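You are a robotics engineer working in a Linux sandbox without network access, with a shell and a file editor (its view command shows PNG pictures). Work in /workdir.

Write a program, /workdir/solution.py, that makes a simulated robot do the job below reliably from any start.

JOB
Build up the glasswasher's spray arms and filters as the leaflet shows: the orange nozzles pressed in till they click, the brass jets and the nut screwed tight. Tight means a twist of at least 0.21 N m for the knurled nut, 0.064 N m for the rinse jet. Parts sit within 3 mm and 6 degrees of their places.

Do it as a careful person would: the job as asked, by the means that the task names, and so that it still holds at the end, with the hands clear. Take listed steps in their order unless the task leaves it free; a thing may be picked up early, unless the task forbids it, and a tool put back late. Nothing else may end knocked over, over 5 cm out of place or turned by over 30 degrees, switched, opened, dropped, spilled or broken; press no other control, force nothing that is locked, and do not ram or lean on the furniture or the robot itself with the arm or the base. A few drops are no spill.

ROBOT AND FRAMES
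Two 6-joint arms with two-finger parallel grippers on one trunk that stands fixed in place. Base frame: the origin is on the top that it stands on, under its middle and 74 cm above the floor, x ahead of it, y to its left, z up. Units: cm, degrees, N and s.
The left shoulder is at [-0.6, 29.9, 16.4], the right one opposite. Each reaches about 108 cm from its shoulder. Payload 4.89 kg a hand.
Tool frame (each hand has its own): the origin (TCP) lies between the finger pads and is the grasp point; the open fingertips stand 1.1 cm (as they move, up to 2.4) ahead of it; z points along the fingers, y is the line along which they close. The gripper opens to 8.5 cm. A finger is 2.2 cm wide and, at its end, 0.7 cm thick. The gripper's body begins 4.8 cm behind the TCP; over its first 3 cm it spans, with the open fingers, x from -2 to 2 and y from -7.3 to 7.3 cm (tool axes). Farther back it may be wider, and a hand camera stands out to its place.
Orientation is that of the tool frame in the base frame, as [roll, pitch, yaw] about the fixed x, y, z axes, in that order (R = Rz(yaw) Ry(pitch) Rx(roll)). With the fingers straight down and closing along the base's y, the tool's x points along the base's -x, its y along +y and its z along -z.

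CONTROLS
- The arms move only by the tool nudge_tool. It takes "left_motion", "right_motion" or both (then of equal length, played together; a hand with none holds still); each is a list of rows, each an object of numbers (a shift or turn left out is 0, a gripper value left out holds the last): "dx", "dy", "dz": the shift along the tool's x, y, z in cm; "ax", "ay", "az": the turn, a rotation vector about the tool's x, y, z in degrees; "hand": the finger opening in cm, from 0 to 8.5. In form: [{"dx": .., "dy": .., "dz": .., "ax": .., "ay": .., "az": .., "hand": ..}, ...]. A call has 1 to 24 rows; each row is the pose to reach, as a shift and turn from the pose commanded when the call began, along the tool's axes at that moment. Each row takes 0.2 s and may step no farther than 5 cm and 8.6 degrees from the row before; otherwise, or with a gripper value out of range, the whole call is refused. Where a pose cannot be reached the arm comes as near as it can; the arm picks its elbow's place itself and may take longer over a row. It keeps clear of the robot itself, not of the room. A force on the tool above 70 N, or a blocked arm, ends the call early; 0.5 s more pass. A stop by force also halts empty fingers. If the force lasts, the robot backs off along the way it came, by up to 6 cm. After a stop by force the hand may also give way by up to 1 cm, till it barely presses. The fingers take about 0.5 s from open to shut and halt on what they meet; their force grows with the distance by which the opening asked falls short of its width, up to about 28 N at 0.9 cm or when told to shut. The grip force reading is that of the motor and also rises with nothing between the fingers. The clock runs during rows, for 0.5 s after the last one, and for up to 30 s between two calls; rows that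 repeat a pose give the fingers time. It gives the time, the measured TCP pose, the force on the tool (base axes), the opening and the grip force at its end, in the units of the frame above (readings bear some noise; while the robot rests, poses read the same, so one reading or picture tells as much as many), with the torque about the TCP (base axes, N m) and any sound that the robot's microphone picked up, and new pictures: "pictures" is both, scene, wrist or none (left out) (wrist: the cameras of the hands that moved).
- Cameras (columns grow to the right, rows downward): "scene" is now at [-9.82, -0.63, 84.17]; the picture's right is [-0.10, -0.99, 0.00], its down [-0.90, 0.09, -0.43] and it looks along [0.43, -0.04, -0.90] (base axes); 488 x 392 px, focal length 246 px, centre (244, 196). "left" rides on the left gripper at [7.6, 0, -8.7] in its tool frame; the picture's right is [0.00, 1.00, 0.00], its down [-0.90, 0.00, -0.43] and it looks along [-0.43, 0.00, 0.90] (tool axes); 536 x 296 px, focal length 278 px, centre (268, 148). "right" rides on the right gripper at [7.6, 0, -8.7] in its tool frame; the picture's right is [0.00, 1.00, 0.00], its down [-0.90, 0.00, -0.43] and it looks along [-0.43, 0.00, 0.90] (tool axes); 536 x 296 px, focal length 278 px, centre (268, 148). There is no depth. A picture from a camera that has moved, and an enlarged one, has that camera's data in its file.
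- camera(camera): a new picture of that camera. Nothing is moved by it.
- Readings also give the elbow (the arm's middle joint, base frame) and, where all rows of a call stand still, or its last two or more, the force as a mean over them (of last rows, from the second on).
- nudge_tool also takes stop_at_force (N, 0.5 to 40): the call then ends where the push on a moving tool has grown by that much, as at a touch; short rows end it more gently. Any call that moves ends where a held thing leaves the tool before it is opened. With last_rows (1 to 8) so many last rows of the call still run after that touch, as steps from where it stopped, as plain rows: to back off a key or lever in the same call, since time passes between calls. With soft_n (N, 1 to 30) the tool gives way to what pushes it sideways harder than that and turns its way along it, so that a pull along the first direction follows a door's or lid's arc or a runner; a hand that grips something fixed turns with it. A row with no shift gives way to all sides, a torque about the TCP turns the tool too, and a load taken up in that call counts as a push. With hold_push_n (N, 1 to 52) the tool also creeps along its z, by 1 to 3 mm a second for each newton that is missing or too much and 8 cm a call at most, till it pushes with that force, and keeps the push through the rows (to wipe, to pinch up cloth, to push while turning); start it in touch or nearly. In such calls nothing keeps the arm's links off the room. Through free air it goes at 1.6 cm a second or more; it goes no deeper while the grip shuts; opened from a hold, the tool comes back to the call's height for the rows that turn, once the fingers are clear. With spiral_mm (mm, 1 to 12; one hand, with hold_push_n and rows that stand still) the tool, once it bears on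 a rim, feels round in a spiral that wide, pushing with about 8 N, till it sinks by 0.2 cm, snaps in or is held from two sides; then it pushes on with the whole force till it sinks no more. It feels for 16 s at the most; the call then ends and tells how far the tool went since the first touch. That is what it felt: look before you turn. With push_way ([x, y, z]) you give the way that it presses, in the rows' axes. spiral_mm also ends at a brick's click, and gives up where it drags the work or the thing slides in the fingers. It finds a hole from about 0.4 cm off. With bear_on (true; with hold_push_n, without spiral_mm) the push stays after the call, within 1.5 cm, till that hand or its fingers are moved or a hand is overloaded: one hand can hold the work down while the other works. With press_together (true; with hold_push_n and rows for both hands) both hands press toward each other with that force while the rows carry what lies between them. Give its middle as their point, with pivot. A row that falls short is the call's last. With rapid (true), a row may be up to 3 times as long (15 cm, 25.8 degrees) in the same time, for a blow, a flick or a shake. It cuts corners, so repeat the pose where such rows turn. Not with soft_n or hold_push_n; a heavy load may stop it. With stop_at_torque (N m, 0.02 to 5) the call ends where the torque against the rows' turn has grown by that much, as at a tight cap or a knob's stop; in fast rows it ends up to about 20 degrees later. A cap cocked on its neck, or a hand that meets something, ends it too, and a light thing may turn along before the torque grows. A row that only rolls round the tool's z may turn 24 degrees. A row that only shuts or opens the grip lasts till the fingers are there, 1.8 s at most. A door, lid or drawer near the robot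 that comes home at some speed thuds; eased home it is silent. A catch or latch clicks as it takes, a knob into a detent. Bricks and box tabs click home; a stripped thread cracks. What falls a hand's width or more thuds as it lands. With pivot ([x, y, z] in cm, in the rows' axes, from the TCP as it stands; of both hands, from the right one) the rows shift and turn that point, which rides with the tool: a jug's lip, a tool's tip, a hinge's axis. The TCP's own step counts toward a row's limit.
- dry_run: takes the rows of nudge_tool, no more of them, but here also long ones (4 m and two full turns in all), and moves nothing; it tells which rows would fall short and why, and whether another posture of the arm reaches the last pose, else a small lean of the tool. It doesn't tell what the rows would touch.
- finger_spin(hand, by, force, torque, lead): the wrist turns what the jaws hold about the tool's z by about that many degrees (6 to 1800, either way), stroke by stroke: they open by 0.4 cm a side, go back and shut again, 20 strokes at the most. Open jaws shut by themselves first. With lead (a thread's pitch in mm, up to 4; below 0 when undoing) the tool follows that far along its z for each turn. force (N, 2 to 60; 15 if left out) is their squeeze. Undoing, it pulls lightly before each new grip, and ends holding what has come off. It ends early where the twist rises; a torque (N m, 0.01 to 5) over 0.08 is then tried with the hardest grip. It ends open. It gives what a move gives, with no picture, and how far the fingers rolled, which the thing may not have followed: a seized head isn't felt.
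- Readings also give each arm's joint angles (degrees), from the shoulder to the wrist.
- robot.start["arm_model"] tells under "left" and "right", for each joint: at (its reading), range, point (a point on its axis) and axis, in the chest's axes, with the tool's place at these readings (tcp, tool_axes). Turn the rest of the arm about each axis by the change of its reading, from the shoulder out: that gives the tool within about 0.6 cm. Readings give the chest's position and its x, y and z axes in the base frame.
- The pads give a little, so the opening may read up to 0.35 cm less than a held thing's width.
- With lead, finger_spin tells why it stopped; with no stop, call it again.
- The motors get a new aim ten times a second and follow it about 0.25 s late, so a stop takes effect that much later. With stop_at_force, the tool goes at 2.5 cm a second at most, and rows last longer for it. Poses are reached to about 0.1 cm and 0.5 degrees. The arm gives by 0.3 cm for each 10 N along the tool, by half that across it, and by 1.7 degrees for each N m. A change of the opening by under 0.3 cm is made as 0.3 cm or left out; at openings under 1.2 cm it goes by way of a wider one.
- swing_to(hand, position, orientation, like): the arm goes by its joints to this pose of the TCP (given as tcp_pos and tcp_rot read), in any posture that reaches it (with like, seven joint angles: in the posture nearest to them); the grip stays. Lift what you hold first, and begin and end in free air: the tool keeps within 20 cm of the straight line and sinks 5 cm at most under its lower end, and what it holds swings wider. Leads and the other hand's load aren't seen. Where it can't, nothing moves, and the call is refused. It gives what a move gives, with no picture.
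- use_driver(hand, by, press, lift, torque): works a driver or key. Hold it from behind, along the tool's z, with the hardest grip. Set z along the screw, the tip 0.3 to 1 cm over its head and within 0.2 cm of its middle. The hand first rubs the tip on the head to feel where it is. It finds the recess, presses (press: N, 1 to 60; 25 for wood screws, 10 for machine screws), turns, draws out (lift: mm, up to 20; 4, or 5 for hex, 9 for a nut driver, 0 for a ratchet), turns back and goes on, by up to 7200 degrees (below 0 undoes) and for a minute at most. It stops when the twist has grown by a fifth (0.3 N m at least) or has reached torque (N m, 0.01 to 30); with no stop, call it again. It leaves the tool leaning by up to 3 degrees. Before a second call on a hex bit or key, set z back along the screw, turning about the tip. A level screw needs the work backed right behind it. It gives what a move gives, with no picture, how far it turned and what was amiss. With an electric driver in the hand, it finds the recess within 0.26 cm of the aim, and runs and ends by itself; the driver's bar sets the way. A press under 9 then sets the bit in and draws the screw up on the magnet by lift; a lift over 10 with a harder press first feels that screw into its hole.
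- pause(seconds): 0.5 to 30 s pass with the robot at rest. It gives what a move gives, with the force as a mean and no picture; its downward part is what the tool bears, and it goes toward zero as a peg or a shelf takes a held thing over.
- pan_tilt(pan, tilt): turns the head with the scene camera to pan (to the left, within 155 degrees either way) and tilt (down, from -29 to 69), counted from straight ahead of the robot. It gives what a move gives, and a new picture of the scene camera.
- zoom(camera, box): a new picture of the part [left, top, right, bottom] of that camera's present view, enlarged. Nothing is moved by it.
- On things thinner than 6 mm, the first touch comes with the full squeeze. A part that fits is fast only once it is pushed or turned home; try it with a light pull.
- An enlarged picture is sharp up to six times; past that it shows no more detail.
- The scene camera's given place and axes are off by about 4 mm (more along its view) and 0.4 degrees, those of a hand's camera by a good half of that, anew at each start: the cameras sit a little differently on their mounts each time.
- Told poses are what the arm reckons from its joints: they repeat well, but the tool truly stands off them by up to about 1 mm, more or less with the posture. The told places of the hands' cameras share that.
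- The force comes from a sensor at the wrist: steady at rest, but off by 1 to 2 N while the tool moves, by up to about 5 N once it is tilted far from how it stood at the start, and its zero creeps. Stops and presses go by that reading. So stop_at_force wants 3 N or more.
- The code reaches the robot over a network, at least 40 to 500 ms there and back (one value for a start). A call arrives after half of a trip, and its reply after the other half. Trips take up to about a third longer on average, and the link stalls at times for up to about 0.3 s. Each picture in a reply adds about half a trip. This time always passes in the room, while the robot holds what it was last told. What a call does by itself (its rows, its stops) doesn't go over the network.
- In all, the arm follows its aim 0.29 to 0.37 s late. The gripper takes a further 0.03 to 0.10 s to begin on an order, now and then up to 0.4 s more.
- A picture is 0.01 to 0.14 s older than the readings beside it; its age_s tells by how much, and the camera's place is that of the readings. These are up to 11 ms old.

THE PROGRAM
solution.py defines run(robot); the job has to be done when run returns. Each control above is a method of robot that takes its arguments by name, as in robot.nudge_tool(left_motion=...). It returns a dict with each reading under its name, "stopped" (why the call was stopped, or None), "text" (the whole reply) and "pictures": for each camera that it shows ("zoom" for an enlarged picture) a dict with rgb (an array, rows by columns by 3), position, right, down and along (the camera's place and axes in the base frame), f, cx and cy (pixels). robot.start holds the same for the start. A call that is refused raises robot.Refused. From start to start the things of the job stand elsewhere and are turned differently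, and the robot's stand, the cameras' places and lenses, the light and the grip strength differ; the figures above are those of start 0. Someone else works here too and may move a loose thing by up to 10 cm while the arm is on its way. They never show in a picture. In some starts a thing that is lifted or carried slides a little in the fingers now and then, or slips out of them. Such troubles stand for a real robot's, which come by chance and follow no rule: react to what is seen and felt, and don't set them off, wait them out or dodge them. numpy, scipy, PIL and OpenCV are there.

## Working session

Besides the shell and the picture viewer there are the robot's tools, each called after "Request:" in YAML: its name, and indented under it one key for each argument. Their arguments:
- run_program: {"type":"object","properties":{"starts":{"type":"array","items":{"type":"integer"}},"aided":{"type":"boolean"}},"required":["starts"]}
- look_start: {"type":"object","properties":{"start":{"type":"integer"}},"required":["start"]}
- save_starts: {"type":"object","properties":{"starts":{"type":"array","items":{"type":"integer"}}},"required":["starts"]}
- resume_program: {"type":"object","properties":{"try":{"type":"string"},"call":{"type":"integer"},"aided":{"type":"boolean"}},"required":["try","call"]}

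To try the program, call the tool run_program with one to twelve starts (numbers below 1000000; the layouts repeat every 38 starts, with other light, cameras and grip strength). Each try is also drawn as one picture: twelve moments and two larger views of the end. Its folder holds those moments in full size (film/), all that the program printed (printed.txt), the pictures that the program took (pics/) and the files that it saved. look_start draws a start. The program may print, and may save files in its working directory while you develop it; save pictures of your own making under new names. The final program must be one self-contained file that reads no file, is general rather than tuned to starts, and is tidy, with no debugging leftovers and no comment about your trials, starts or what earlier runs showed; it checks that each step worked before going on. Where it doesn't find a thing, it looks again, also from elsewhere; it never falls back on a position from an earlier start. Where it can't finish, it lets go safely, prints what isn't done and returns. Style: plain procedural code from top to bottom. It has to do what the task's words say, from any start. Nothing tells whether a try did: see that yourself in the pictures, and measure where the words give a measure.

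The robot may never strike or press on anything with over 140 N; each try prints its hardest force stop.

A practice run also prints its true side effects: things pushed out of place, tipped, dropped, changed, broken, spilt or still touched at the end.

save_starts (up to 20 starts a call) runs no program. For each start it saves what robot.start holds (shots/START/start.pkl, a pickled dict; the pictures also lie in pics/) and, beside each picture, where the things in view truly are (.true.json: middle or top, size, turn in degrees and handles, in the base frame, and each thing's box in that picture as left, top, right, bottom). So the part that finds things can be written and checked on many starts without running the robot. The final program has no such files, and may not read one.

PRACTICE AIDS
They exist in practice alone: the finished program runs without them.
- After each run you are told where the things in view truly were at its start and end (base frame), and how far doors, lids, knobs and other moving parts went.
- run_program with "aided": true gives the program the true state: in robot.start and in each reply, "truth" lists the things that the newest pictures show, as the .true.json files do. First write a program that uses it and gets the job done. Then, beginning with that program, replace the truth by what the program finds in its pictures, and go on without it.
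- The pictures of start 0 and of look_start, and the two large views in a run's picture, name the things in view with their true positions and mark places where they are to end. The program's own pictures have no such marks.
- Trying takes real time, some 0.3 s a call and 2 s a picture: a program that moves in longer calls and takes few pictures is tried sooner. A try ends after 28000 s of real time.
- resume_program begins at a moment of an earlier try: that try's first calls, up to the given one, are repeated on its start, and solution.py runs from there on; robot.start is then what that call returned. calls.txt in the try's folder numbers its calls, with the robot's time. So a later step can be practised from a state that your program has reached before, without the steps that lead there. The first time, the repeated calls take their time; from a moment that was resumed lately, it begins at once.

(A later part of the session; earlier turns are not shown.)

```bash
cd /workdir; ls runs | tail -8; ls runs/040_start48 | head -30; grep -n "sieve" runs/040_start48/log.txt | head -60
```

```text
038_start41
039_start42
040_start46
040_start47
040_start48
040_start50
040_start51
040_start53
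calls.txt
film
film.png
fit_0155.pkl
log.txt
pics
printed.txt
solution.py
state_103.pkl
state_48.pkl
state_78.pkl
26:[245] located fine sieve [26.69, -36.97, 2.64] 23.01 0.92
27:[245] PLAN fine sieve left final lean 0.0 slant 3.0 20.0 spare 1.2 cost 3.94
29:[265] DROP fine sieve [33.8, -22.9, 21.6] 115
30:[268] SETBACK fine sieve the fine sieve slipped from the fingers
32:[274] survey {'fine sieve': [28.9, -17.2, 2.8, 0.91], 'bearing ring': [42.6, -44.4, 0.5, 0.97], 'wash arm': [30.5, 21.6, 2.4, 0.99], 'spacer sleeve': [36.2, -27.9, 2.3, 0.91], 'rinse arm': [30.5, 29.1, 2.2, 0.89], 'thrust washer': [57.1, -25.4, 0.5, 0.99], 'knurled nut': [11.7, -20.6, 1.0, 0.95], 'wash nozzle 1': [12.9, 0.1, 0.8, 0.95], 'wash nozzle 2': [14.7, -5.7, 0.8, 0.88], 'wash nozzle 3': [19.6, 1.0, 2.0, 0.92], 'wash nozzle 4': [11.9, -11.5, 0.8, 0.91], 'wash nozzle 5': [13.5, 3.4, 0.8, 0.91], 'wash nozzle 6': [23.5, -27.8, 2.0, 0.89], 'rinse jet 1': [14.0, -31.8, 1.0, 0.98], 'rinse jet 2': [14.6, -25.1, 1.0, 0.97], 'rinse jet 3': [13.5, 7.2, 1.0, 0.97], 'rinse jet 4': [23.7, -18.6, 2.1, 0.91]}
33:[314] located fine sieve [29.07, -17.32, 2.51] 111.57 0.87
34:[314] PLAN fine sieve left [34.95, -19.53, 3.33] lean 112.0 slant 15.0 15.0 spare 1.2 cost 4.72
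37:[374] located fine sieve [33.0, -19.52, 2.52] 110.93 0.92
38:[374] PLAN fine sieve left [31.71, -30.96, 3.29] lean 111.0 slant 0.0 0.0 spare 1.2 cost 3.2
40:[395] SETBACK fine sieve the fingers missed the fine sieve
42:[404] survey {'fine sieve': [33.5, -19.7, 2.6, 0.85], 'bearing ring': [42.6, -44.4, 0.5, 0.98], 'wash arm': [30.5, 21.6, 2.4, 0.99], 'spacer sleeve': [36.2, -27.9, 2.3, 0.91], 'rinse arm': [30.5, 29.1, 2.2, 0.89], 'thrust washer': [57.0, -25.4, 0.5, 0.99], 'knurled nut': [11.7, -20.6, 1.0, 0.95], 'wash nozzle 1': [12.9, 0.1, 0.8, 0.94], 'wash nozzle 2': [19.6, 1.0, 2.0, 0.92], 'wash nozzle 3': [23.5, -27.8, 2.0, 0.91], 'wash nozzle 4': [13.5, 3.4, 0.8, 0.92], 'wash nozzle 5': [11.9, -11.5, 0.8, 0.91], 'wash nozzle 6': [14.7, -5.7, 0.8, 0.87], 'rinse jet 1': [14.0, -31.8, 1.0, 0.99], 'rinse jet 2': [14.6, -25.1, 1.0, 0.98], 'rinse jet 3': [13.5, 7.3, 0.9, 0.97], 'rinse jet 4': [23.7, -18.6, 2.1, 0.93]}
43:[439] located fine sieve [33.48, -19.72, 2.55] 110.95 0.91
44:[439] PLAN fine sieve left [31.15, -33.09, 3.29] lean 111.0 slant 0.0 0.0 spare 1.2 cost 3.54
46:[461] SETBACK fine sieve the fingers missed the fine sieve
48:[470] survey {'fine sieve': [34.2, -19.6, 2.3, 0.91], 'bearing ring': [42.6, -44.4, 0.5, 0.98], 'wash arm': [30.5, 21.6, 2.4, 0.99], 'spacer sleeve': [36.2, -27.9, 2.3, 0.91], 'rinse arm': [30.5, 29.1, 2.2, 0.89], 'thrust washer': [57.0, -25.4, 0.5, 0.99], 'knurled nut': [11.7, -20.6, 1.0, 0.95], 'wash nozzle 1': [12.9, 0.1, 0.8, 0.95], 'wash nozzle 2': [19.6, 1.0, 2.0, 0.92], 'wash nozzle 3': [13.5, 3.4, 0.8, 0.92], 'wash nozzle 4': [23.5, -27.8, 2.0, 0.9], 'wash nozzle 5': [11.9, -11.5, 0.8, 0.9], 'wash nozzle 6': [14.7, -5.7, 0.8, 0.87], 'rinse jet 1': [13.5, 7.3, 0.9, 0.98], 'rinse jet 2': [14.0, -31.8, 1.0, 0.98], 'rinse jet 3': [14.6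, -25.1, 1.0, 0.97], 'rinse jet 4': [23.7, -18.6, 2.1, 0.93]}
49:[512] located fine sieve [33.95, -19.54, 2.59] 111.57 0.93
50:[512] PLAN fine sieve left [26.15, -33.34, 3.33] lean 112.0 slant 0.0 0.0 spare 1.2 cost 3.69
52:[534] SETBACK fine sieve the fingers missed the fine sieve
54:[543] survey {'fine sieve': [34.3, -19.0, 2.4, 0.89], 'bearing ring': [42.6, -44.4, 0.5, 0.98], 'wash arm': [30.5, 21.6, 2.4, 0.99], 'spacer sleeve': [36.2, -27.9, 2.3, 0.91], 'rinse arm': [30.5, 29.1, 2.2, 0.89], 'thrust washer': [57.0, -25.4, 0.5, 0.99], 'knurled nut': [11.7, -20.6, 1.0, 0.95], 'wash nozzle 1': [12.9, 0.1, 0.8, 0.94], 'wash nozzle 2': [11.9, -11.5, 0.8, 0.92], 'wash nozzle 3': [19.6, 1.0, 2.0, 0.92], 'wash nozzle 4': [23.5, -27.8, 2.0, 0.9], 'wash nozzle 5': [13.5, 3.4, 0.8, 0.91], 'wash nozzle 6': [14.7, -5.7, 0.8, 0.87], 'rinse jet 1': [14.0, -31.8, 1.0, 0.99], 'rinse jet 2': [14.6, -25.1, 1.0, 0.97], 'rinse jet 3': [13.6, 7.3, 0.9, 0.98], 'rinse jet 4': [23.7, -18.6, 2.1, 0.93]}
55:[580] located fine sieve [34.05, -18.92, 2.52] 111.08 0.9
56:[580] PLAN fine sieve left [32.24, -43.82, 2.12] lean 111.0 slant 0.0 0.0 spare 1.2 cost 3.8
58:[596] SETBACK fine sieve the fingers missed the fine sieve
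60:[606] survey {'fine sieve': [34.9, -19.3, 2.3, 0.84], 'bearing ring': [42.6, -44.4, 0.5, 0.98], 'wash arm': [30.5, 21.6, 2.4, 0.99], 'spacer sleeve': [36.2, -27.9, 2.3, 0.91], 'rinse arm': [30.5, 29.1, 2.2, 0.89], 'thrust washer': [57.0, -25.4, 0.5, 0.99], 'knurled nut': [11.7, -20.6, 1.0, 0.95], 'wash nozzle 1': [12.9, 0.1, 0.8, 0.94], 'wash nozzle 2': [11.9, -11.5, 0.8, 0.91], 'wash nozzle 3': [14.7, -5.7, 0.8, 0.87], 'wash nozzle 4': [19.6, 1.0, 2.0, 0.92], 'wash nozzle 5': [13.5, 3.4, 0.8, 0.92], 'wash nozzle 6': [23.5, -27.8, 2.0, 0.91], 'rinse jet 1': [14.0, -31.8, 1.0, 0.99], 'rinse jet 2': [13.4, 7.2, 1.0, 0.97], 'rinse jet 3': [14.6, -25.1, 1.0, 0.97], 'rinse jet 4': [23.7, -18.6, 2.1, 0.93]}
61:[646] located fine sieve [34.55, -19.27, 2.52] 111.19 0.86
62:[646] PLAN fine sieve left [33.15, -22.95, 3.31] lean 111.0 slant 15.0 15.0 spare 1.2 cost 4.34
64:[675] SETBACK fine sieve the fingers missed the fine sieve
66:[685] survey {'fine sieve': [34.9, -19.3, 2.4, 0.85], 'bearing ring': [42.6, -44.4, 0.5, 0.98], 'wash arm': [30.5, 21.6, 2.4, 0.99], 'spacer sleeve': [36.2, -27.9, 2.3, 0.91], 'rinse arm': [30.5, 29.1, 2.2, 0.89], 'thrust washer': [57.0, -25.4, 0.5, 0.99], 'knurled nut': [11.7, -20.6, 1.0, 0.96], 'wash nozzle 1': [13.5, 3.4, 0.8, 0.92], 'wash nozzle 2': [12.9, 0.1, 0.8, 0.95], 'wash nozzle 3': [23.5, -27.8, 2.0, 0.91], 'wash nozzle 4': [19.6, 1.0, 2.0, 0.92], 'wash nozzle 5': [14.7, -5.7, 0.8, 0.87], 'wash nozzle 6': [11.9, -11.5, 0.8, 0.91], 'rinse jet 1': [14.6, -25.1, 1.0, 0.96], 'rinse jet 2': [13.4, 7.2, 1.0, 0.96], 'rinse jet 3': [23.7, -18.6, 2.1, 0.93], 'rinse jet 4': [14.0, -31.8, 1.0, 0.99]}
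67:[720] located fine sieve [34.54, -19.24, 2.54] 111.17 0.88
68:[720] PLAN fine sieve right [36.35, -18.85, 3.31] lean 111.0 slant 0.0 0.0 spare 1.2 cost 3.71
70:[743] SETBACK fine sieve the fingers missed the fine sieve
72:[752] survey {'fine sieve': [35.6, -18.7, 2.3, 0.86], 'bearing ring': [42.6, -44.4, 0.5, 0.98], 'wash arm': [30.5, 21.6, 2.4, 0.99], 'spacer sleeve': [36.2, -27.9, 2.3, 0.91], 'rinse arm': [30.5, 29.1, 2.2, 0.89], 'thrust washer': [57.0, -25.4, 0.5, 0.99], 'knurled nut': [11.7, -20.6, 1.0, 0.96], 'wash nozzle 1': [12.9, 0.1, 0.8, 0.95], 'wash nozzle 2': [19.6, 1.0, 2.0, 0.93], 'wash nozzle 3': [13.5, 3.4, 0.8, 0.92], 'wash nozzle 4': [23.5, -27.8, 2.0, 0.91], 'wash nozzle 5': [11.9, -11.5, 0.8, 0.91], 'wash nozzle 6': [14.7, -5.7, 0.8, 0.87], 'rinse jet 1': [14.6, -25.1, 1.0, 0.98], 'rinse jet 2': [14.0, -31.8, 1.0, 0.98], 'rinse jet 3': [13.4, 7.2, 1.0, 0.97], 'rinse jet 4': [23.7, -18.6, 2.1, 0.93]}
73:[791] located fine sieve [35.35, -18.67, 2.54] 111.08 0.92
74:[791] PLAN fine sieve right [35.91, -19.64, 3.3] lean 111.0 slant 0.0 0.0 spare 1.2 cost 3.82
76:[808] SETBACK fine sieve the fingers missed the fine sieve
78:[817] survey {'fine sieve': [36.1, -19.0, 2.3, 0.89], 'bearing ring': [42.6, -44.4, 0.5, 0.98], 'wash arm': [30.5, 21.6, 2.4, 0.99], 'spacer sleeve': [36.2, -27.9, 2.3, 0.91], 'rinse arm': [30.5, 29.1, 2.2, 0.89], 'thrust washer': [57.0, -25.4, 0.5, 0.99], 'knurled nut': [11.7, -20.6, 1.0, 0.96], 'wash nozzle 1': [12.9, 0.1, 0.8, 0.94], 'wash nozzle 2': [19.6, 1.0, 2.0, 0.92], 'wash nozzle 3': [23.5, -27.8, 2.0, 0.92], 'wash nozzle 4': [13.5, 3.4, 0.8, 0.92], 'wash nozzle 5': [11.9, -11.5, 0.8, 0.91], 'wash nozzle 6': [14.7, -5.7, 0.8, 0.87], 'rinse jet 1': [13.5, 7.3, 1.0, 0.98], 'rinse jet 2': [14.0, -31.8, 1.0, 0.98], 'rinse jet 3':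 [23.7, -18.6, 2.1, 0.93], 'rinse jet 4': [14.6, -25.1, 1.0, 0.97]}
79:[855] located fine sieve [35.75, -18.96, 2.48] 111.09 0.88
80:[855] PLAN fine sieve left [31.45, -18.3, 3.3] lean 111.0 slant 0.0 0.0 spare 1.2 cost 3.74
82:[869] SETBACK fine sieve the fingers missed the fine sieve
84:[880] survey {'fine sieve': [36.2, -18.4, 2.4, 0.9], 'bearing ring': [42.6, -44.4, 0.5, 0.97], 'wash arm': [30.5, 21.6, 2.4, 0.99], 'spacer sleeve': [36.2, -27.9, 2.3, 0.91], 'rinse arm': [30.5, 29.1, 2.2, 0.89], 'thrust washer': [57.0, -25.4, 0.5, 0.99], 'knurled nut': [11.7, -20.6, 1.0, 0.96], 'wash nozzle 1': [23.5, -27.8, 2.0, 0.9], 'wash nozzle 2': [19.6, 1.0, 2.0, 0.93], 'wash nozzle 3': [12.9, 0.1, 0.8, 0.95], 'wash nozzle 4': [13.5, 3.4, 0.8, 0.92], 'wash nozzle 5': [11.9, -11.5, 0.8, 0.91], 'wash nozzle 6': [14.7, -5.7, 0.8, 0.88], 'rinse jet 1': [14.0, -31.8, 1.0, 0.99], 'rinse jet 2': [13.5, 7.3, 1.0, 0.99], 'rinse jet 3': [23.7, -18.6, 2.1, 0.93], 'rinse jet 4': [14.6, -25.1, 1.0, 0.97]}
85:[914] located fine sieve [36.03, -18.45, 2.59] 111.24 0.89
86:[914] PLAN fine sieve right [36.45, -19.39, 3.31] lean 111.0 slant 0.0 0.0 spare 1.2 cost 3.41
88:[929] SETBACK fine sieve the fingers missed the fine sieve
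90:[938] survey {'fine sieve': [36.4, -18.2, 2.5, 0.91], 'bearing ring': [42.6, -44.4, 0.5, 0.98], 'wash arm': [30.5, 21.6, 2.4, 0.99], 'spacer sleeve': [36.2, -27.9, 2.3, 0.91], 'rinse arm': [30.5, 29.1, 2.2, 0.89], 'thrust washer': [57.0, -25.4, 0.5, 0.99], 'knurled nut': [11.7, -20.6, 1.0, 0.95], 'wash nozzle 1': [23.5, -27.8, 2.0, 0.92], 'wash nozzle 2': [14.7, -5.7, 0.8, 0.87], 'wash nozzle 3': [12.9, 0.1, 0.8, 0.95], 'wash nozzle 4': [11.9, -11.5, 0.8, 0.92], 'wash nozzle 5': [19.6, 1.0, 2.0, 0.93], 'wash nozzle 6': [13.5, 3.4, 0.8, 0.92], 'rinse jet 1': [14.0, -31.8, 1.0, 0.98], 'rinse jet 2': [13.6, 7.3, 1.0, 0.98], 'rinse jet 3': [14.6, -25.1, 1.0, 0.97], 'rinse jet 4': [23.7, -18.6, 2.1, 0.93]}
91:[973] located fine sieve [36.24, -18.24, 2.55] 111.26 0.89
92:[973] PLAN fine sieve left [26.52, -43.9, 2.13] lean 111.0 slant 0.0 0.0 spare 1.2 cost 3.46
94:[987] SETBACK fine sieve the fingers missed the fine sieve
96:[996] survey {'fine sieve': [36.5, -18.0, 2.5, 0.87], 'bearing ring': [42.6, -44.4, 0.5, 0.98], 'wash arm': [30.5, 21.6, 2.4, 0.99], 'spacer sleeve': [36.2, -27.9, 2.3, 0.91], 'rinse arm': [30.5, 29.1, 2.2, 0.89], 'thrust washer': [57.0, -25.4, 0.5, 0.99], 'knurled nut': [11.7, -20.6, 1.0, 0.95], 'wash nozzle 1': [12.9, 0.1, 0.8, 0.94], 'wash nozzle 2': [14.7, -5.7, 0.8, 0.87], 'wash nozzle 3': [13.5, 3.4, 0.8, 0.92], 'wash nozzle 4': [23.5, -27.8, 2.0, 0.91], 'wash nozzle 5': [19.6, 1.0, 2.0, 0.92], 'wash nozzle 6': [11.9, -11.5, 0.8, 0.91], 'rinse jet 1': [14.0, -31.8, 1.0, 0.99], 'rinse jet 2': [14.6, -25.1, 1.0, 0.97], 'rinse jet 3': [13.6, 7.3, 1.0, 0.97], 'rinse jet 4': [23.7, -18.6, 2.1, 0.93]}
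97:[1033] located fine sieve [36.38, -18.02, 2.51] 111.0 0.88
98:[1033] PLAN fine sieve right [42.46, -24.04, 3.3] lean 111.0 slant 0.0 0.0 spare 1.2 cost 4.16
100:[1053] SETBACK fine sieve the fingers missed the fine sieve
101:[1060] END ['fine sieve', 'bearing ring', 'wash arm', 'wash nozzle 1', 'wash nozzle 2', 'wash nozzle 3', 'wash nozzle 4', 'wash nozzle 5', 'wash nozzle 6', 'spacer sleeve', 'rinse arm', 'thrust washer', 'knurled nut', 'rinse jet 1', 'rinse jet 2', 'rinse jet 3', 'rinse jet 4'] {'fine sieve': 12}
```

```bash
cd /workdir; cat tmp/h.py; cat tmp/q.py; cat tmp/edit.py; cat dev/t10.py; cat dev/t11.py; cat dev/mkm.sh
```

```text
exec(open('/workdir/dev/vis.py').read()); exec(open('dev/p6_plan.py').read()); exec(open('dev/p7_job.py').read())
def zooms(run):
    calls=[l.split() for l in open('runs/%s/calls.txt'%run)]; T=[float(c[1]) for c in calls if c[3] in('zoom','pan_tilt')]
    fs=sorted([f for f in glob.glob('runs/%s/pics/*.json'%run) if 'true' not in f and not f.split('/')[-1].startswith('000')],key=lambda f:int(f.split('/')[-1].split('_')[0]))
    assert len(T)==len(fs),(len(T),len(fs)); return np.array(T),fs
def tool_at(run,t):
    T,fs=zooms(run); i=np.flatnonzero(T<=t+.6)[-1]; j=json.load(open(fs[i])); j['rgb']=np.zeros((2,2,3)); return as_view(j,'x')['told']@inverse(CAMERA),fs[i]
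def state_at(run,t):
    c=[(float(re.match(r'\[(\d+)',l).group(1)),int(l.split()[3])) for l in open('runs/%s/log.txt'%run) if 'CHECKPOINT' in l]
    return state('runs/%s/state_%d.pkl'%(run,[n for tt,n in c if tt<=t][-1]))
def report(hand,tool,op):
    q=joints_for(hand,tool); arm,upper=arm_balls(hand,q); hb=hand_balls(op); g=moved_balls(tool,hb); F=arm_frames(hand,q)
    S={n:solids_of([n]) for n in WORLD}; S.update({'room%d'%i:[s] for i,s in enumerate(ROOM)}); S['oarm']=arm_balls(OTHER[hand],PARKED)[1]; S['tray']=placed([TRAY],WORLD['board']['pose'])
    out=[]
    for n,s in S.items():
        for tag,B in (('arm',arm),('hand',g)):
            d=distances(B[:,:3],packed(s))-B[:,3]; i=d.argmin(); out.append((round(float(d[i]),1),n,tag,int(i) if tag=='arm' else rd(hb[i],1)))
    print('  q',rd(q,0),'tcp',rd(tool[:3,3],1),'z',rd(tool[:3,2]),'x',rd(tool[:3,0]),'elbow',rd(F[1][:3,3],1),'wrist',rd(F[2][:3,3],1)); print('    ',[o for o in sorted(out,key=lambda o:o[0]) if o[2]=='arm'][:3],[o for o in sorted(out,key=lambda o:o[0]) if o[2]=='hand' and o[3][3]>1][:3])
if __name__=='__main__':
  for run,t in (('030_start0',1210),('030_start0',1257),('030_start3',556),('030_start3',1114),('030_start16',1615)):
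    state_at(run,t); tool,f=tool_at(run,t); print(run,t,f); report('right',tool@shift(z=4.5),2.8)
  for run,t,d in (('030_start11',2498,2.4),('030_start18',1017,2.5)):
    state_at(run,t); tool,f=tool_at(run,t); print(run,t,f); report('right',shift(z=-d)@tool,1.7)
import sys; sys.argv=sys.argv[:1]
exec(open('tmp/p.py').read())
def why(hand,tool,op,without):
    q=joints_for(hand,tool)
    if q is None: return 'reach'
    hb=hand_balls(op); g=moved_balls(tool,hb); arm=forearm_balls(hand,q)
    S={n:solids_of([n]) for n in WORLD if n!=without}; S.update({'room%d'%i:[s] for i,s in enumerate(ROOM)}); S['oarm']=upper_arm(OTHER[hand],PARKED,3); S['tray']=placed([TRAY],WORLD['board']['pose']); S['own']=upper_arm(hand,q,1.4)
    out=[]
    for n,s in S.items():
        for tag,B in (('arm',arm),('hand',g)):
            if n=='own' and tag=='arm': continue
            d=distances(B[:,:3],packed(s))-B[:,3]; i=d.argmin(); out.append((round(float(d[i]),1),n,tag,int(i) if tag=='arm' else tuple(rd(hb[i],1))))
    return min(out)
if __name__=='__main__':
  from collections import Counter
  for s,target in ((16,'wash nozzle 2'),(8,'wash nozzle 3')):
    load(s)
    for n in ORDER:
        if n==target: break
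        WORLD[n]['pose']=seat_of(n)
    m=plan_move(n,True); WORLD[n]['pose']=m['goal']; print(s,n,rd(place_of(WORLD[n])),rd(m['goal'][:3,2]),[rd(p,0) for c,p in free_spots(n)])
    C=Counter(); ok=[]
    for way in ways_to_hold(n,0):
        for hand in SIDE:
            w=why(hand,way['pose']@way['grip'],way['width']+1.2,n)
            if w=='reach' or w[0]<0.03: C[hand,w if w=='reach' else w[1:]]+=1
            else: ok.append((hand,way))
    print(C.most_common(8),len(ok))
    for hand,way in ok[:3]:
        C=Counter()
        for c,spot in free_spots(n):
            for spin in range(0,360,15):
                w=why(hand,shift(*spot)@turn('z',spin)@way['rest']@way['grip'],way['width']+.5,n)
                C['ok' if w!='reach' and w[0]>.03 else w if w=='reach' else w[1:]]+=1
        print(hand,rd(180-lean_of(way['grip'])),C.most_common(6))
import sys
def sub(f,old,new):
    p='/workdir/dev/'+f; s=open(p).read()
    assert s.count(old)==1,(f,s.count(old),old[:70])
    open(p,'w').write(s.replace(old,new))
def subfn(f,name,new):
    "replace a whole top-level function"
    import re
    p='/workdir/dev/'+f; s=open(p).read()
    m=re.search(r'^def %s\(.*?(?=^\S|\Z)'%name,s[:],re.S|re.M)
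    start=s.index('def %s('%name); rest=s[start:]; n=re.search(r'\n\n\n?(?=\S)',rest); end=start+(n.start() if n else len(rest.rstrip('\n')))
    open(p,'w').write(s[:start]+new.strip('\n')+s[end:])


_swing = swing
DROPPED, RNG = [], []
class Enough(Exception): pass
def swing(robot, hand, goal):
    if READ["clock"] > 5200: raise Enough()
    if hand in HELD and FINAL[0] and HELD[hand][0] not in DROPPED:
        DROPPED.append(HELD[hand][0])
        if RNG[0].random() < (0.8 if "nozzle" in HELD[hand][0] or "jet" in HELD[hand][0] or "nut" in HELD[hand][0] else 0.15):
            poses = [arm_frames(hand, q)[3] for a, b in route(hand, goal) for q in joint_path(hand, a, b, 2)]
            k = int(len(poses) * RNG[0].uniform(0.3, 1.0)) + 1
            follow(robot, hand, line(AIM[hand], poses[0]) + poses[1:k])
            log("DROP", HELD[hand][0], rd((tool_now(hand) @ HELD[hand][1])[:3, 3], 1), CALLS[0])
            robot.nudge_tool(**{hand + "_motion": [dict(hand=min(8.5, opening_now(hand) + 0.8))] * 3})
            send(robot, hand, [AIM[hand]] * 3, ASKED[hand])
    _swing(robot, hand, goal)
FINAL = [False]
_pick_up = pick_up
def pick_up(robot, name, move):
    FINAL[0] = move["final"]
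    _pick_up(robot, name, move)
def run(robot):
    robot = Counted(robot)
    RNG.append(np.random.default_rng(int(np.sum(robot.start["pictures"]["scene"]["rgb"]))))
    begin(robot)
    try:
        going = persist(robot, "plate", first_survey)
        checkpoint("survey")
        for name in ORDER:
            going = going and persist(robot, name, fit_part, name)
        persist(robot, "plate", finish)
    except Enough: pass
    log("END", [n for n in ORDER if n not in DONE], TRIES)
def print(*a): pass


def run(robot):
    global STATE
    STATE = STATES[min(STATES, key=lambda t: abs(t - robot.start["clock"]))]
    robot = Counted(robot); restore(robot)
    for h in SIDE: resync(h); ASKED[h] = opening_now(h)
    name = next(n for n in ORDER if n not in DONE and "nozzle" not in n)
    WORLD.pop(name); TRIES[name] = 1
    free_hands(robot); SURVEYS[:] = [overview(robot)]; survey_again(robot)
    log("RESULT", persist(robot, name, fit_part, name), TRIES)
def print(*a): pass
#!/bin/bash
# usage: mkm.sh runfile clock:state.pkl ...
/workdir/dev/mk.sh $1; shift; cd /workdir; echo "STATES={}" >> solution.py
for a in "$@"; do echo "STATES[${a%%:*}]='$(base64 -w0 ${a#*:})'" >> solution.py; done
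```

```bash
cd /workdir; sed -n 26,50p runs/040_start48/log.txt | cut -c1-260; cat dev/vis.py; cat dev/last.py; sed -n 105,175p runs/040_start48/calls.txt | cut -c1-200
```

```text
[245] located fine sieve [26.69, -36.97, 2.64] 23.01 0.92
[245] PLAN fine sieve left final lean 0.0 slant 3.0 20.0 spare 1.2 cost 3.94
[251] again [-0.03, 0.0, 0.0, -0.06, 0.01, -0.0] 0.91
[265] DROP fine sieve [33.8, -22.9, 21.6] 115
[268] SETBACK fine sieve the fine sieve slipped from the fingers
[274] survey plate [0.03, -0.0, -0.0, 0.0, -0.0, 0.06] 0.88
[274] survey {'fine sieve': [28.9, -17.2, 2.8, 0.91], 'bearing ring': [42.6, -44.4, 0.5, 0.97], 'wash arm': [30.5, 21.6, 2.4, 0.99], 'spacer sleeve': [36.2, -27.9, 2.3, 0.91], 'rinse arm': [30.5, 29.1, 2.2, 0.89], 'thrust washer': [57.1, -25.4, 0.5, 0.99], 'kn
[314] located fine sieve [29.07, -17.32, 2.51] 111.57 0.87
[314] PLAN fine sieve left [34.95, -19.53, 3.33] lean 112.0 slant 15.0 15.0 spare 1.2 cost 4.72
[326] again [-0.03, -0.01, -0.01, -0.2, -0.18, 0.0] 0.87
[353] set down -0.13
[374] located fine sieve [33.0, -19.52, 2.52] 110.93 0.92
[374] PLAN fine sieve left [31.71, -30.96, 3.29] lean 111.0 slant 0.0 0.0 spare 1.2 cost 3.2
[388] again [-0.03, -0.02, 0.03, -0.23, -0.03, -0.0] 0.91
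[395] SETBACK fine sieve the fingers missed the fine sieve
[404] survey plate [0.03, -0.0, -0.0, 0.0, -0.0, 0.06] 0.88
[404] survey {'fine sieve': [33.5, -19.7, 2.6, 0.85], 'bearing ring': [42.6, -44.4, 0.5, 0.98], 'wash arm': [30.5, 21.6, 2.4, 0.99], 'spacer sleeve': [36.2, -27.9, 2.3, 0.91], 'rinse arm': [30.5, 29.1, 2.2, 0.89], 'thrust washer': [57.0, -25.4, 0.5, 0.99], 'kn
[439] located fine sieve [33.48, -19.72, 2.55] 110.95 0.91
[439] PLAN fine sieve left [31.15, -33.09, 3.29] lean 111.0 slant 0.0 0.0 spare 1.2 cost 3.54
[455] again [-0.0, 0.0, 0.04, -0.1, -0.02, -0.0] 0.92
[461] SETBACK fine sieve the fingers missed the fine sieve
[470] survey plate [0.03, -0.0, -0.0, 0.0, -0.0, 0.08] 0.88
[470] survey {'fine sieve': [34.2, -19.6, 2.3, 0.91], 'bearing ring': [42.6, -44.4, 0.5, 0.98], 'wash arm': [30.5, 21.6, 2.4, 0.99], 'spacer sleeve': [36.2, -27.9, 2.3, 0.91], 'rinse arm': [30.5, 29.1, 2.2, 0.89], 'thrust washer': [57.0, -25.4, 0.5, 0.99], 'kn
[512] located fine sieve [33.95, -19.54, 2.59] 111.57 0.93
[512] PLAN fine sieve left [26.15, -33.34, 3.33] lean 112.0 slant 0.0 0.0 spare 1.2 cost 3.69
import sys,glob,os
os.chdir('/workdir')
for f in ('p1_model','dbg','p2_motion','p3_camera','p4_vision','p5_find'):
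    if os.path.exists('dev/%s.py'%f): exec(compile(open('dev/%s.py'%f).read(),f,'exec'))
from PIL import Image
def log(*a): pass
def big(o):
    if isinstance(o,dict): return {k:(v.astype('f4') if k=='rgb' else big(v)) for k,v in o.items()}
    if isinstance(o,list): return [big(v) for v in o]
    return o
def loadp(f): return big(pickle.load(open(f,'rb')))
def data(s): return loadp('runs/015_start%d/data.pkl'%s)
STARTS=[0,3,5,6,7,8,11,13,16,17]
def tr(D,name): return [t for t in D['truth'] if t['name']==name]
def overlay(view,items,k=1,crop=None,gamma=1):
    im=(np.clip(view['rgb']/255,0,1)**gamma*255).astype('u1'); im=cv2.resize(im,None,fx=k,fy=k,interpolation=cv2.INTER_CUBIC)
    for kind,pose in items:
        _,px,n,fl=seen_edges(view,kind,pose,view.get('blockers',[]))
        for p,f in zip(px,fl): cv2.circle(im,tuple(np.rint(((p+.5)*k-.5)*16).astype(int).tolist()),14,(0,255,0) if f else (255,0,255),-1,cv2.LINE_AA,4)
    return im
def sheet(ims,cols,name='tmp/m.png',scale=1):
    h=max(i.shape[0] for i in ims); w=max(i.shape[1] for i in ims); R=(len(ims)+cols-1)//cols
    W=np.zeros((h*R,w*cols,3),'u1')
    for k,i in enumerate(ims): W[k//cols*h:k//cols*h+i.shape[0],k%cols*w:k%cols*w+i.shape[1]]=i
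    if scale!=1: W=cv2.resize(W,None,fx=scale,fy=scale,interpolation=cv2.INTER_AREA)
    Image.fromarray(W).save(name)
def whole_of(s,sc):
    f=sorted(glob.glob('runs/015_start%d/pics/*scene.png'%s))[-1]
    return dict(rgb=np.array(Image.open(f).convert('RGB'),'f4'),told=sc['told'],camera='scene',f=sc['f']/6,centre=np.array([243.5,195.5]))
def pic(run,n,cam):
    f=glob.glob('runs/%s*/pics/%03d_*.png'%(run,n))[0]; j=json.load(open(f[:-4]+'.json')); j['rgb']=np.array(Image.open(f).convert('RGB'))
    return as_view(j,cam)
def state(f):
    S=pickle.load(open(f,'rb'))
    for k in('WORLD','LENS','AIM','HELD','TRIES','READ','SEATED','DONE'): globals()[k].clear(); globals()[k].update(S.get(k,()))
    return S
class Replay:
    """serves saved scene pictures of a run, starting at the nth whole scene picture"""
    def __init__(s,run,nth):
        fs=sorted(glob.glob('runs/%s/pics/*.png'%run),key=lambda f:int(f.split('/')[-1].split('_')[0])); i=[k for k,f in enumerate(fs) if f.endswith('_scene.png') and not f.split('/')[-1].startswith('000')][nth]; s.fs=fs[i:]
    def nxt(s):
        f=s.fs.pop(0); j=json.load(open(f[:-4]+'.json')); j['rgb']=np.array(Image.open(f).convert('RGB')); return j
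    def pan_tilt(s,**k): return dict(pictures=dict(scene=s.nxt()))
    def zoom(s,**k): return dict(pictures=dict(zoom=s.nxt()))
def mosaic(run,nth):
    global park; p=park; park=lambda *a:None; v=overview(Replay(run,nth)); park=p; return v
import sys,glob,numpy as np
from PIL import Image
d=sys.argv[1]; fs=sorted(glob.glob('/workdir/runs/%s*/pics/*.png'%d))
sel=eval('fs[%s]'%sys.argv[2]) if ':' in sys.argv[2] else [f for f in fs if int(f.split('/')[-1].split('_')[0]) in eval('[%s]'%sys.argv[2])]
cols=int(sys.argv[3]) if len(sys.argv)>3 else 3; sc=float(sys.argv[4]) if len(sys.argv)>4 else 1
ims=[Image.open(f).convert('RGB') for f in sel]; w=max(i.width for i in ims); h=max(i.height for i in ims)
W=Image.new('RGB',(w*cols,h*((len(ims)+cols-1)//cols)))
for k,i in enumerate(ims): W.paste(i,(k%cols*w,k//cols*h))
W.resize((int(W.width*sc),int(W.height*sc)),Image.LANCZOS).save('/workdir/tmp/m.png'); print([f.split('/')[-1] for f in sel])
105 240.7 s zoom
106 244.9 s nudge_tool
107 245.0 s zoom
108 248.1 s nudge_tool
109 251.4 s nudge_tool
110 251.6 s zoom
111 253.3 s nudge_tool
112 256.6 s nudge_tool
113 258.0 s nudge_tool
114 260.5 s nudge_tool
115 264.8 s nudge_tool
116 266.5 s nudge_tool
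117 268.1 s nudge_tool
118 272.8 s nudge_tool
119 274.0 s pan_tilt
120 274.3 s zoom
121 274.6 s zoom
122 274.9 s zoom
123 275.2 s zoom
124 275.5 s zoom
125 275.8 s zoom
126 276.1 s zoom
127 276.5 s zoom
128 276.9 s zoom
129 277.2 s zoom
130 277.5 s zoom
131 277.9 s zoom
132 310.1 s nudge_tool
133 310.2 s zoom
134 314.4 s nudge_tool
135 314.6 s zoom
136 319.5 s nudge_tool
137 324.8 s nudge_tool
138 325.9 s nudge_tool
139 326.1 s zoom
140 327.7 s nudge_tool
141 330.8 s nudge_tool
142 332.3 s nudge_tool
143 334.7 s nudge_tool
144 340.0 s nudge_tool
145 344.7 s nudge_tool
146 346.0 s nudge_tool
147 349.2 s nudge_tool
148 353.0 s nudge_tool
149 355.1 s nudge_tool
150 358.4 s nudge_tool
151 365.0 s nudge_tool
152 369.7 s nudge_tool
153 369.9 s zoom
154 374.1 s nudge_tool
155 374.2 s zoom
156 378.5 s nudge_tool
157 382.9 s nudge_tool
158 388.1 s nudge_tool
159 388.2 s zoom
160 389.9 s nudge_tool
161 393.2 s nudge_tool
162 394.6 s nudge_tool
163 397.5 s nudge_tool
164 402.6 s nudge_tool
165 403.8 s pan_tilt
166 404.0 s zoom
167 404.4 s zoom
168 404.6 s zoom
169 405.0 s zoom
170 405.3 s zoom
171 405.6 s zoom
172 405.9 s zoom
173 406.2 s zoom
174 406.5 s zoom
175 406.8 s zoom
```

```bash
cd /workdir; for s in 47 53 50 46 51; do echo "== $s"; grep -nE "DROP|SETBACK|located|PLAN|END|hunch" runs/040_start$s/log.txt | tail -22 | cut -c1-170; done; ls runs/040_start47/*.pkl | tail -5; cat tmp/p.py
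```

```text
== 47
244:[2144] SETBACK wash nozzle 6 there is no room to grip the wash nozzle
247:[2187] located wash nozzle 6 [45.56, -14.94, 1.17] 36.67 0.92
248:[2187] SETBACK wash nozzle 6 there is no room to grip the wash nozzle
252:[2231] located wash nozzle 6 [45.53, -14.97, 1.15] 36.09 0.87
253:[2231] SETBACK wash nozzle 6 there is no room to grip the wash nozzle
256:[2272] located wash nozzle 6 [45.55, -14.99, 1.15] 36.57 0.9
257:[2272] SETBACK wash nozzle 6 there is no room to grip the wash nozzle
260:[2317] located wash nozzle 6 [45.55, -14.97, 1.12] 35.92 0.92
261:[2317] SETBACK wash nozzle 6 there is no room to grip the wash nozzle
264:[2360] located wash nozzle 6 [45.54, -14.98, 1.17] 36.88 0.94
265:[2360] SETBACK wash nozzle 6 there is no room to grip the wash nozzle
268:[2404] located wash nozzle 6 [45.56, -14.95, 1.17] 36.41 0.89
269:[2404] SETBACK wash nozzle 6 there is no room to grip the wash nozzle
272:[2447] located wash nozzle 6 [45.58, -14.94, 1.14] 36.13 0.88
273:[2447] SETBACK wash nozzle 6 there is no room to grip the wash nozzle
276:[2489] located wash nozzle 6 [45.53, -14.99, 1.16] 36.09 0.92
277:[2489] SETBACK wash nozzle 6 there is no room to grip the wash nozzle
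280:[2536] located wash nozzle 6 [45.55, -14.98, 1.16] 36.26 0.92
281:[2536] SETBACK wash nozzle 6 there is no room to grip the wash nozzle
284:[2584] located wash nozzle 6 [45.56, -14.94, 1.24] 36.54 0.95
285:[2584] SETBACK wash nozzle 6 there is no room to grip the wash nozzle
286:[2600] END ['wash nozzle 6', 'spacer sleeve', 'rinse arm', 'thrust washer', 'knurled nut', 'rinse jet 1', 'rinse jet 2', 'rinse jet 3', 'rinse jet 4'] {'wash nozzle 1
== 53
303:[2804] SETBACK wash nozzle 6 there is no room to grip the wash nozzle
306:[2849] located wash nozzle 6 [35.82, 4.72, 5.4] 90.0 0.94
307:[2849] SETBACK wash nozzle 6 there is no room to grip the wash nozzle
310:[2894] located wash nozzle 6 [35.83, 4.73, 5.4] 90.0 0.93
311:[2894] SETBACK wash nozzle 6 there is no room to grip the wash nozzle
314:[2932] located wash nozzle 6 [35.82, 4.71, 5.4] 90.0 0.93
315:[2932] SETBACK wash nozzle 6 there is no room to grip the wash nozzle
318:[2976] located wash nozzle 6 [35.87, 4.75, 5.4] 90.0 0.88
319:[2976] SETBACK wash nozzle 6 there is no room to grip the wash nozzle
322:[3021] located wash nozzle 6 [35.81, 4.73, 5.4] 90.0 0.91
323:[3021] SETBACK wash nozzle 6 there is no room to grip the wash nozzle
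326:[3068] located wash nozzle 6 [35.79, 4.73, 5.4] 90.0 0.9
327:[3068] SETBACK wash nozzle 6 there is no room to grip the wash nozzle
330:[3116] located wash nozzle 6 [35.83, 4.68, 5.4] 90.0 0.95
331:[3116] SETBACK wash nozzle 6 there is no room to grip the wash nozzle
334:[3154] located wash nozzle 6 [35.81, 4.77, 5.4] 90.0 0.95
335:[3154] SETBACK wash nozzle 6 there is no room to grip the wash nozzle
338:[3199] located wash nozzle 6 [35.8, 4.67, 5.4] 90.0 0.91
339:[3199] SETBACK wash nozzle 6 there is no room to grip the wash nozzle
342:[3240] located wash nozzle 6 [35.81, 4.7, 5.4] 90.0 0.92
343:[3240] SETBACK wash nozzle 6 there is no room to grip the wash nozzle
344:[3252] END ['wash nozzle 6', 'spacer sleeve', 'rinse arm', 'thrust washer', 'knurled nut', 'rinse jet 1', 'rinse jet 2', 'rinse jet 3', 'rinse jet 4'] {'filter cup': 
== 50
358:[3149] located rinse jet 2 [45.45, 4.41, 1.14] 116.51 0.76
359:[3160] located rinse jet 4 [45.45, 4.44, 1.23] 116.61 0.78
360:[3160] SETBACK rinse jet 2 there is no room to grip the rinse jet
363:[3195] located rinse jet 2 [45.45, 4.45, 1.19] 116.53 0.81
364:[3209] located rinse jet 4 [45.45, 4.45, 1.2] 116.53 0.79
365:[3209] SETBACK rinse jet 2 there is no room to grip the rinse jet
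368:[3246] located rinse jet 2 [45.46, 4.45, 1.2] 116.35 0.76
369:[3259] located rinse jet 4 [45.46, 4.43, 1.16] 115.76 0.77
370:[3259] SETBACK rinse jet 2 there is no room to grip the rinse jet
373:[3293] located rinse jet 2 [45.47, 4.41, 1.22] 115.19 0.77
374:[3307] located rinse jet 4 [45.45, 4.44, 1.17] 116.4 0.81
375:[3307] SETBACK rinse jet 2 there is no room to grip the rinse jet
378:[3345] located rinse jet 2 [45.48, 4.39, 1.19] 116.68 0.91
379:[3364] located rinse jet 4 [45.45, 4.41, 1.16] 116.18 0.79
380:[3364] SETBACK rinse jet 2 there is no room to grip the rinse jet
383:[3402] located rinse jet 2 [45.5, 4.38, 1.12] 116.61 0.86
384:[3422] located rinse jet 4 [45.46, 4.47, 1.26] 116.63 0.78
385:[3422] SETBACK rinse jet 2 there is no room to grip the rinse jet
388:[3459] located rinse jet 2 [45.45, 4.44, 1.2] 115.52 0.84
389:[3476] located rinse jet 4 [45.46, 4.45, 1.21] 116.57 0.81
390:[3476] SETBACK rinse jet 2 there is no room to grip the rinse jet
391:[3491] END ['rinse jet 2', 'rinse jet 3', 'rinse jet 4'] {'fine sieve': 1, 'bearing ring': 1, 'wash nozzle 2': 1, 'wash nozzle 3': 1, 'wash nozzle 4': 1, 'wash nozzle
== 46
188:[2847] located wash nozzle 5 [34.41, 13.96, 3.62] 94.97 0.37
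189:[2901] located wash nozzle 5 [31.61, 9.57, 5.96] 88.31 0.23
190:[3275] SETBACK wash nozzle 5 no free way for the right arm
193:[3282] hunch
194:[3313] located wash nozzle 5 [33.72, 14.07, 5.39] 90.0 0.26
195:[3367] located wash nozzle 5 [29.18, 10.35, 5.39] 90.0 0.37
196:[3733] SETBACK wash nozzle 5 no free way for the right arm
199:[3741] hunch
200:[3770] located wash nozzle 5 [34.29, 11.32, 7.22] 90.17 0.0
201:[3822] located wash nozzle 5 [28.98, 8.94, 5.41] 107.09 0.47
202:[4213] SETBACK wash nozzle 5 no free way for the right arm
205:[4222] hunch
206:[4259] located wash nozzle 5 [33.75, 12.36, 7.52] 172.46 0.0
207:[4311] located wash nozzle 5 [28.88, 9.34, 5.12] 79.75 0.23
209:[4694] SETBACK wash nozzle 5 no free way for the right arm
212:[4701] hunch
213:[4731] located wash nozzle 5 [34.76, 13.93, 3.51] 96.81 0.38
214:[4780] located wash nozzle 5 [29.18, 9.7, 5.39] 90.0 0.25
215:[5144] SETBACK wash nozzle 5 no free way for the right arm
218:[5152] hunch
219:[5188] located wash nozzle 5 [35.38, 13.91, 3.31] 96.0 0.42
220:[5201] END ['wash nozzle 5', 'wash nozzle 6', 'spacer sleeve', 'rinse arm', 'thrust washer', 'knurled nut', 'rinse jet 1', 'rinse jet 2', 'rinse jet 3', 'rinse jet 4'
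== 51
285:[3303] located wash nozzle 6 [33.38, 11.7, 8.22] 178.27 0.67
286:[3303] SETBACK wash nozzle 6 there is no room to grip the wash nozzle
289:[3367] located wash nozzle 6 [32.98, 11.86, 7.7] 79.2 0.4
290:[3381] located wash nozzle 6 [33.07, 11.03, 9.54] 78.32 0.17
291:[3406] located wash nozzle 6 [45.58, 0.98, 0.8] 90.0 0.88
292:[3406] PLAN wash nozzle 6 left [29.94, -33.24, 2.01] lean 90.0 slant 15.0 15.0 spare 1.2 cost 8.43
295:[3484] located wash nozzle 6 [30.31, -33.02, 2.01] 90.0 0.9
296:[3484] PLAN wash nozzle 6 right [27.0, -30.0, 2.11] lean 0.0 slant 30.0 60.0 spare 1.2 cost 4.8
301:[3550] located wash nozzle 6 [26.96, -30.02, 2.36] 0.0 0.91
302:[3550] PLAN wash nozzle 6 left final lean 0.0 slant 0.0 0.0 spare 1.2 cost 1.59
313:[3640] located spacer sleeve [39.86, -36.48, 1.72] 26.23 0.86
314:[3640] PLAN spacer sleeve left final lean 0.0 slant 6.0 20.0 spare 1.2 cost 1.95
316:[3664] DROP spacer sleeve [42.7, -19.0, 17.9] 1347
317:[3668] SETBACK spacer sleeve the spacer sleeve slipped from the fingers
320:[3716] located spacer sleeve [42.67, -18.4, 2.31] 0.0 0.91
321:[3716] PLAN spacer sleeve left final lean 0.0 slant 0.0 0.0 spare 1.2 cost 1.04
329:[3788] located rinse arm [26.74, 32.9, 2.21] 0.0 0.8
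330:[3788] PLAN rinse arm right final lean 0.0 slant 0.0 0.0 spare 1.2 cost 1.7
332:[3816] DROP rinse arm [33.1, 21.0, 17.1] 1412
333:[3820] SETBACK rinse arm the rinse arm slipped from the fingers
336:[4525] SETBACK rinse arm no free way for the right arm
339:[5206] END ['rinse arm', 'thrust washer', 'knurled nut', 'rinse jet 1', 'rinse jet 2', 'rinse jet 3', 'rinse jet 4'] {'bearing ring': 3, 'wash nozzle 1': 4, 'wash noz
runs/040_start47/state_590.pkl
runs/040_start47/state_665.pkl
runs/040_start47/state_73.pkl
runs/040_start47/state_843.pkl
runs/040_start47/state_99.pkl
exec(open('/workdir/dev/vis.py').read()); exec(open('dev/p6_plan.py').read()); exec(open('dev/p7_job.py').read())
def load(s):
    if os.path.exists('tmp/world%d.pkl'%s): W,L=pickle.load(open('tmp/world%d.pkl'%s,'rb'))
    else:
        fs=sorted(glob.glob('runs/*_start%d/state_*.pkl'%s),key=lambda f:(-int(f[5:8]),int(f.split('_')[-1][:-4]))); W=pickle.load(open(fs[0],'rb'))['WORLD']
    WORLD.clear(); WORLD.update(W); SEATED.clear()
for s in map(int,sys.argv[1:]):
    load(s); out=[]; T0=time.time()
    for n in ORDER:
        if n not in WORLD: continue
        o='%s(%.0f,%.0f;%.0f)'%(n.split()[1][:4],*place_of(WORLD[n])[:2],lean_of(WORLD[n]['pose'])); odd=False
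        for k in range(4):
            t0=time.time()
            m=plan_move(n,True)
            if not m: o+=' FAIL'; odd=True; break
            o+=' %s%.0f/%.0f:%.1f%s'%(m['hand'][0],np.degrees(np.arctan2(m['grip'][0,2],-m['grip'][2,2])),180-lean_of(m['pose']@m['grip']),m['cost'],'[%.0fs]'%(time.time()-t0) if time.time()-t0>6 else '')
            odd|=m['cost']>6 or k>0
            WORLD[n]['pose']=m['goal']
            if m['final']: break
        WORLD[n]['pose']=seat_of(n)
        if odd: out.append(o)
    print(s,'%.0fs'%(time.time()-T0),' | '.join(out),flush=True)
```

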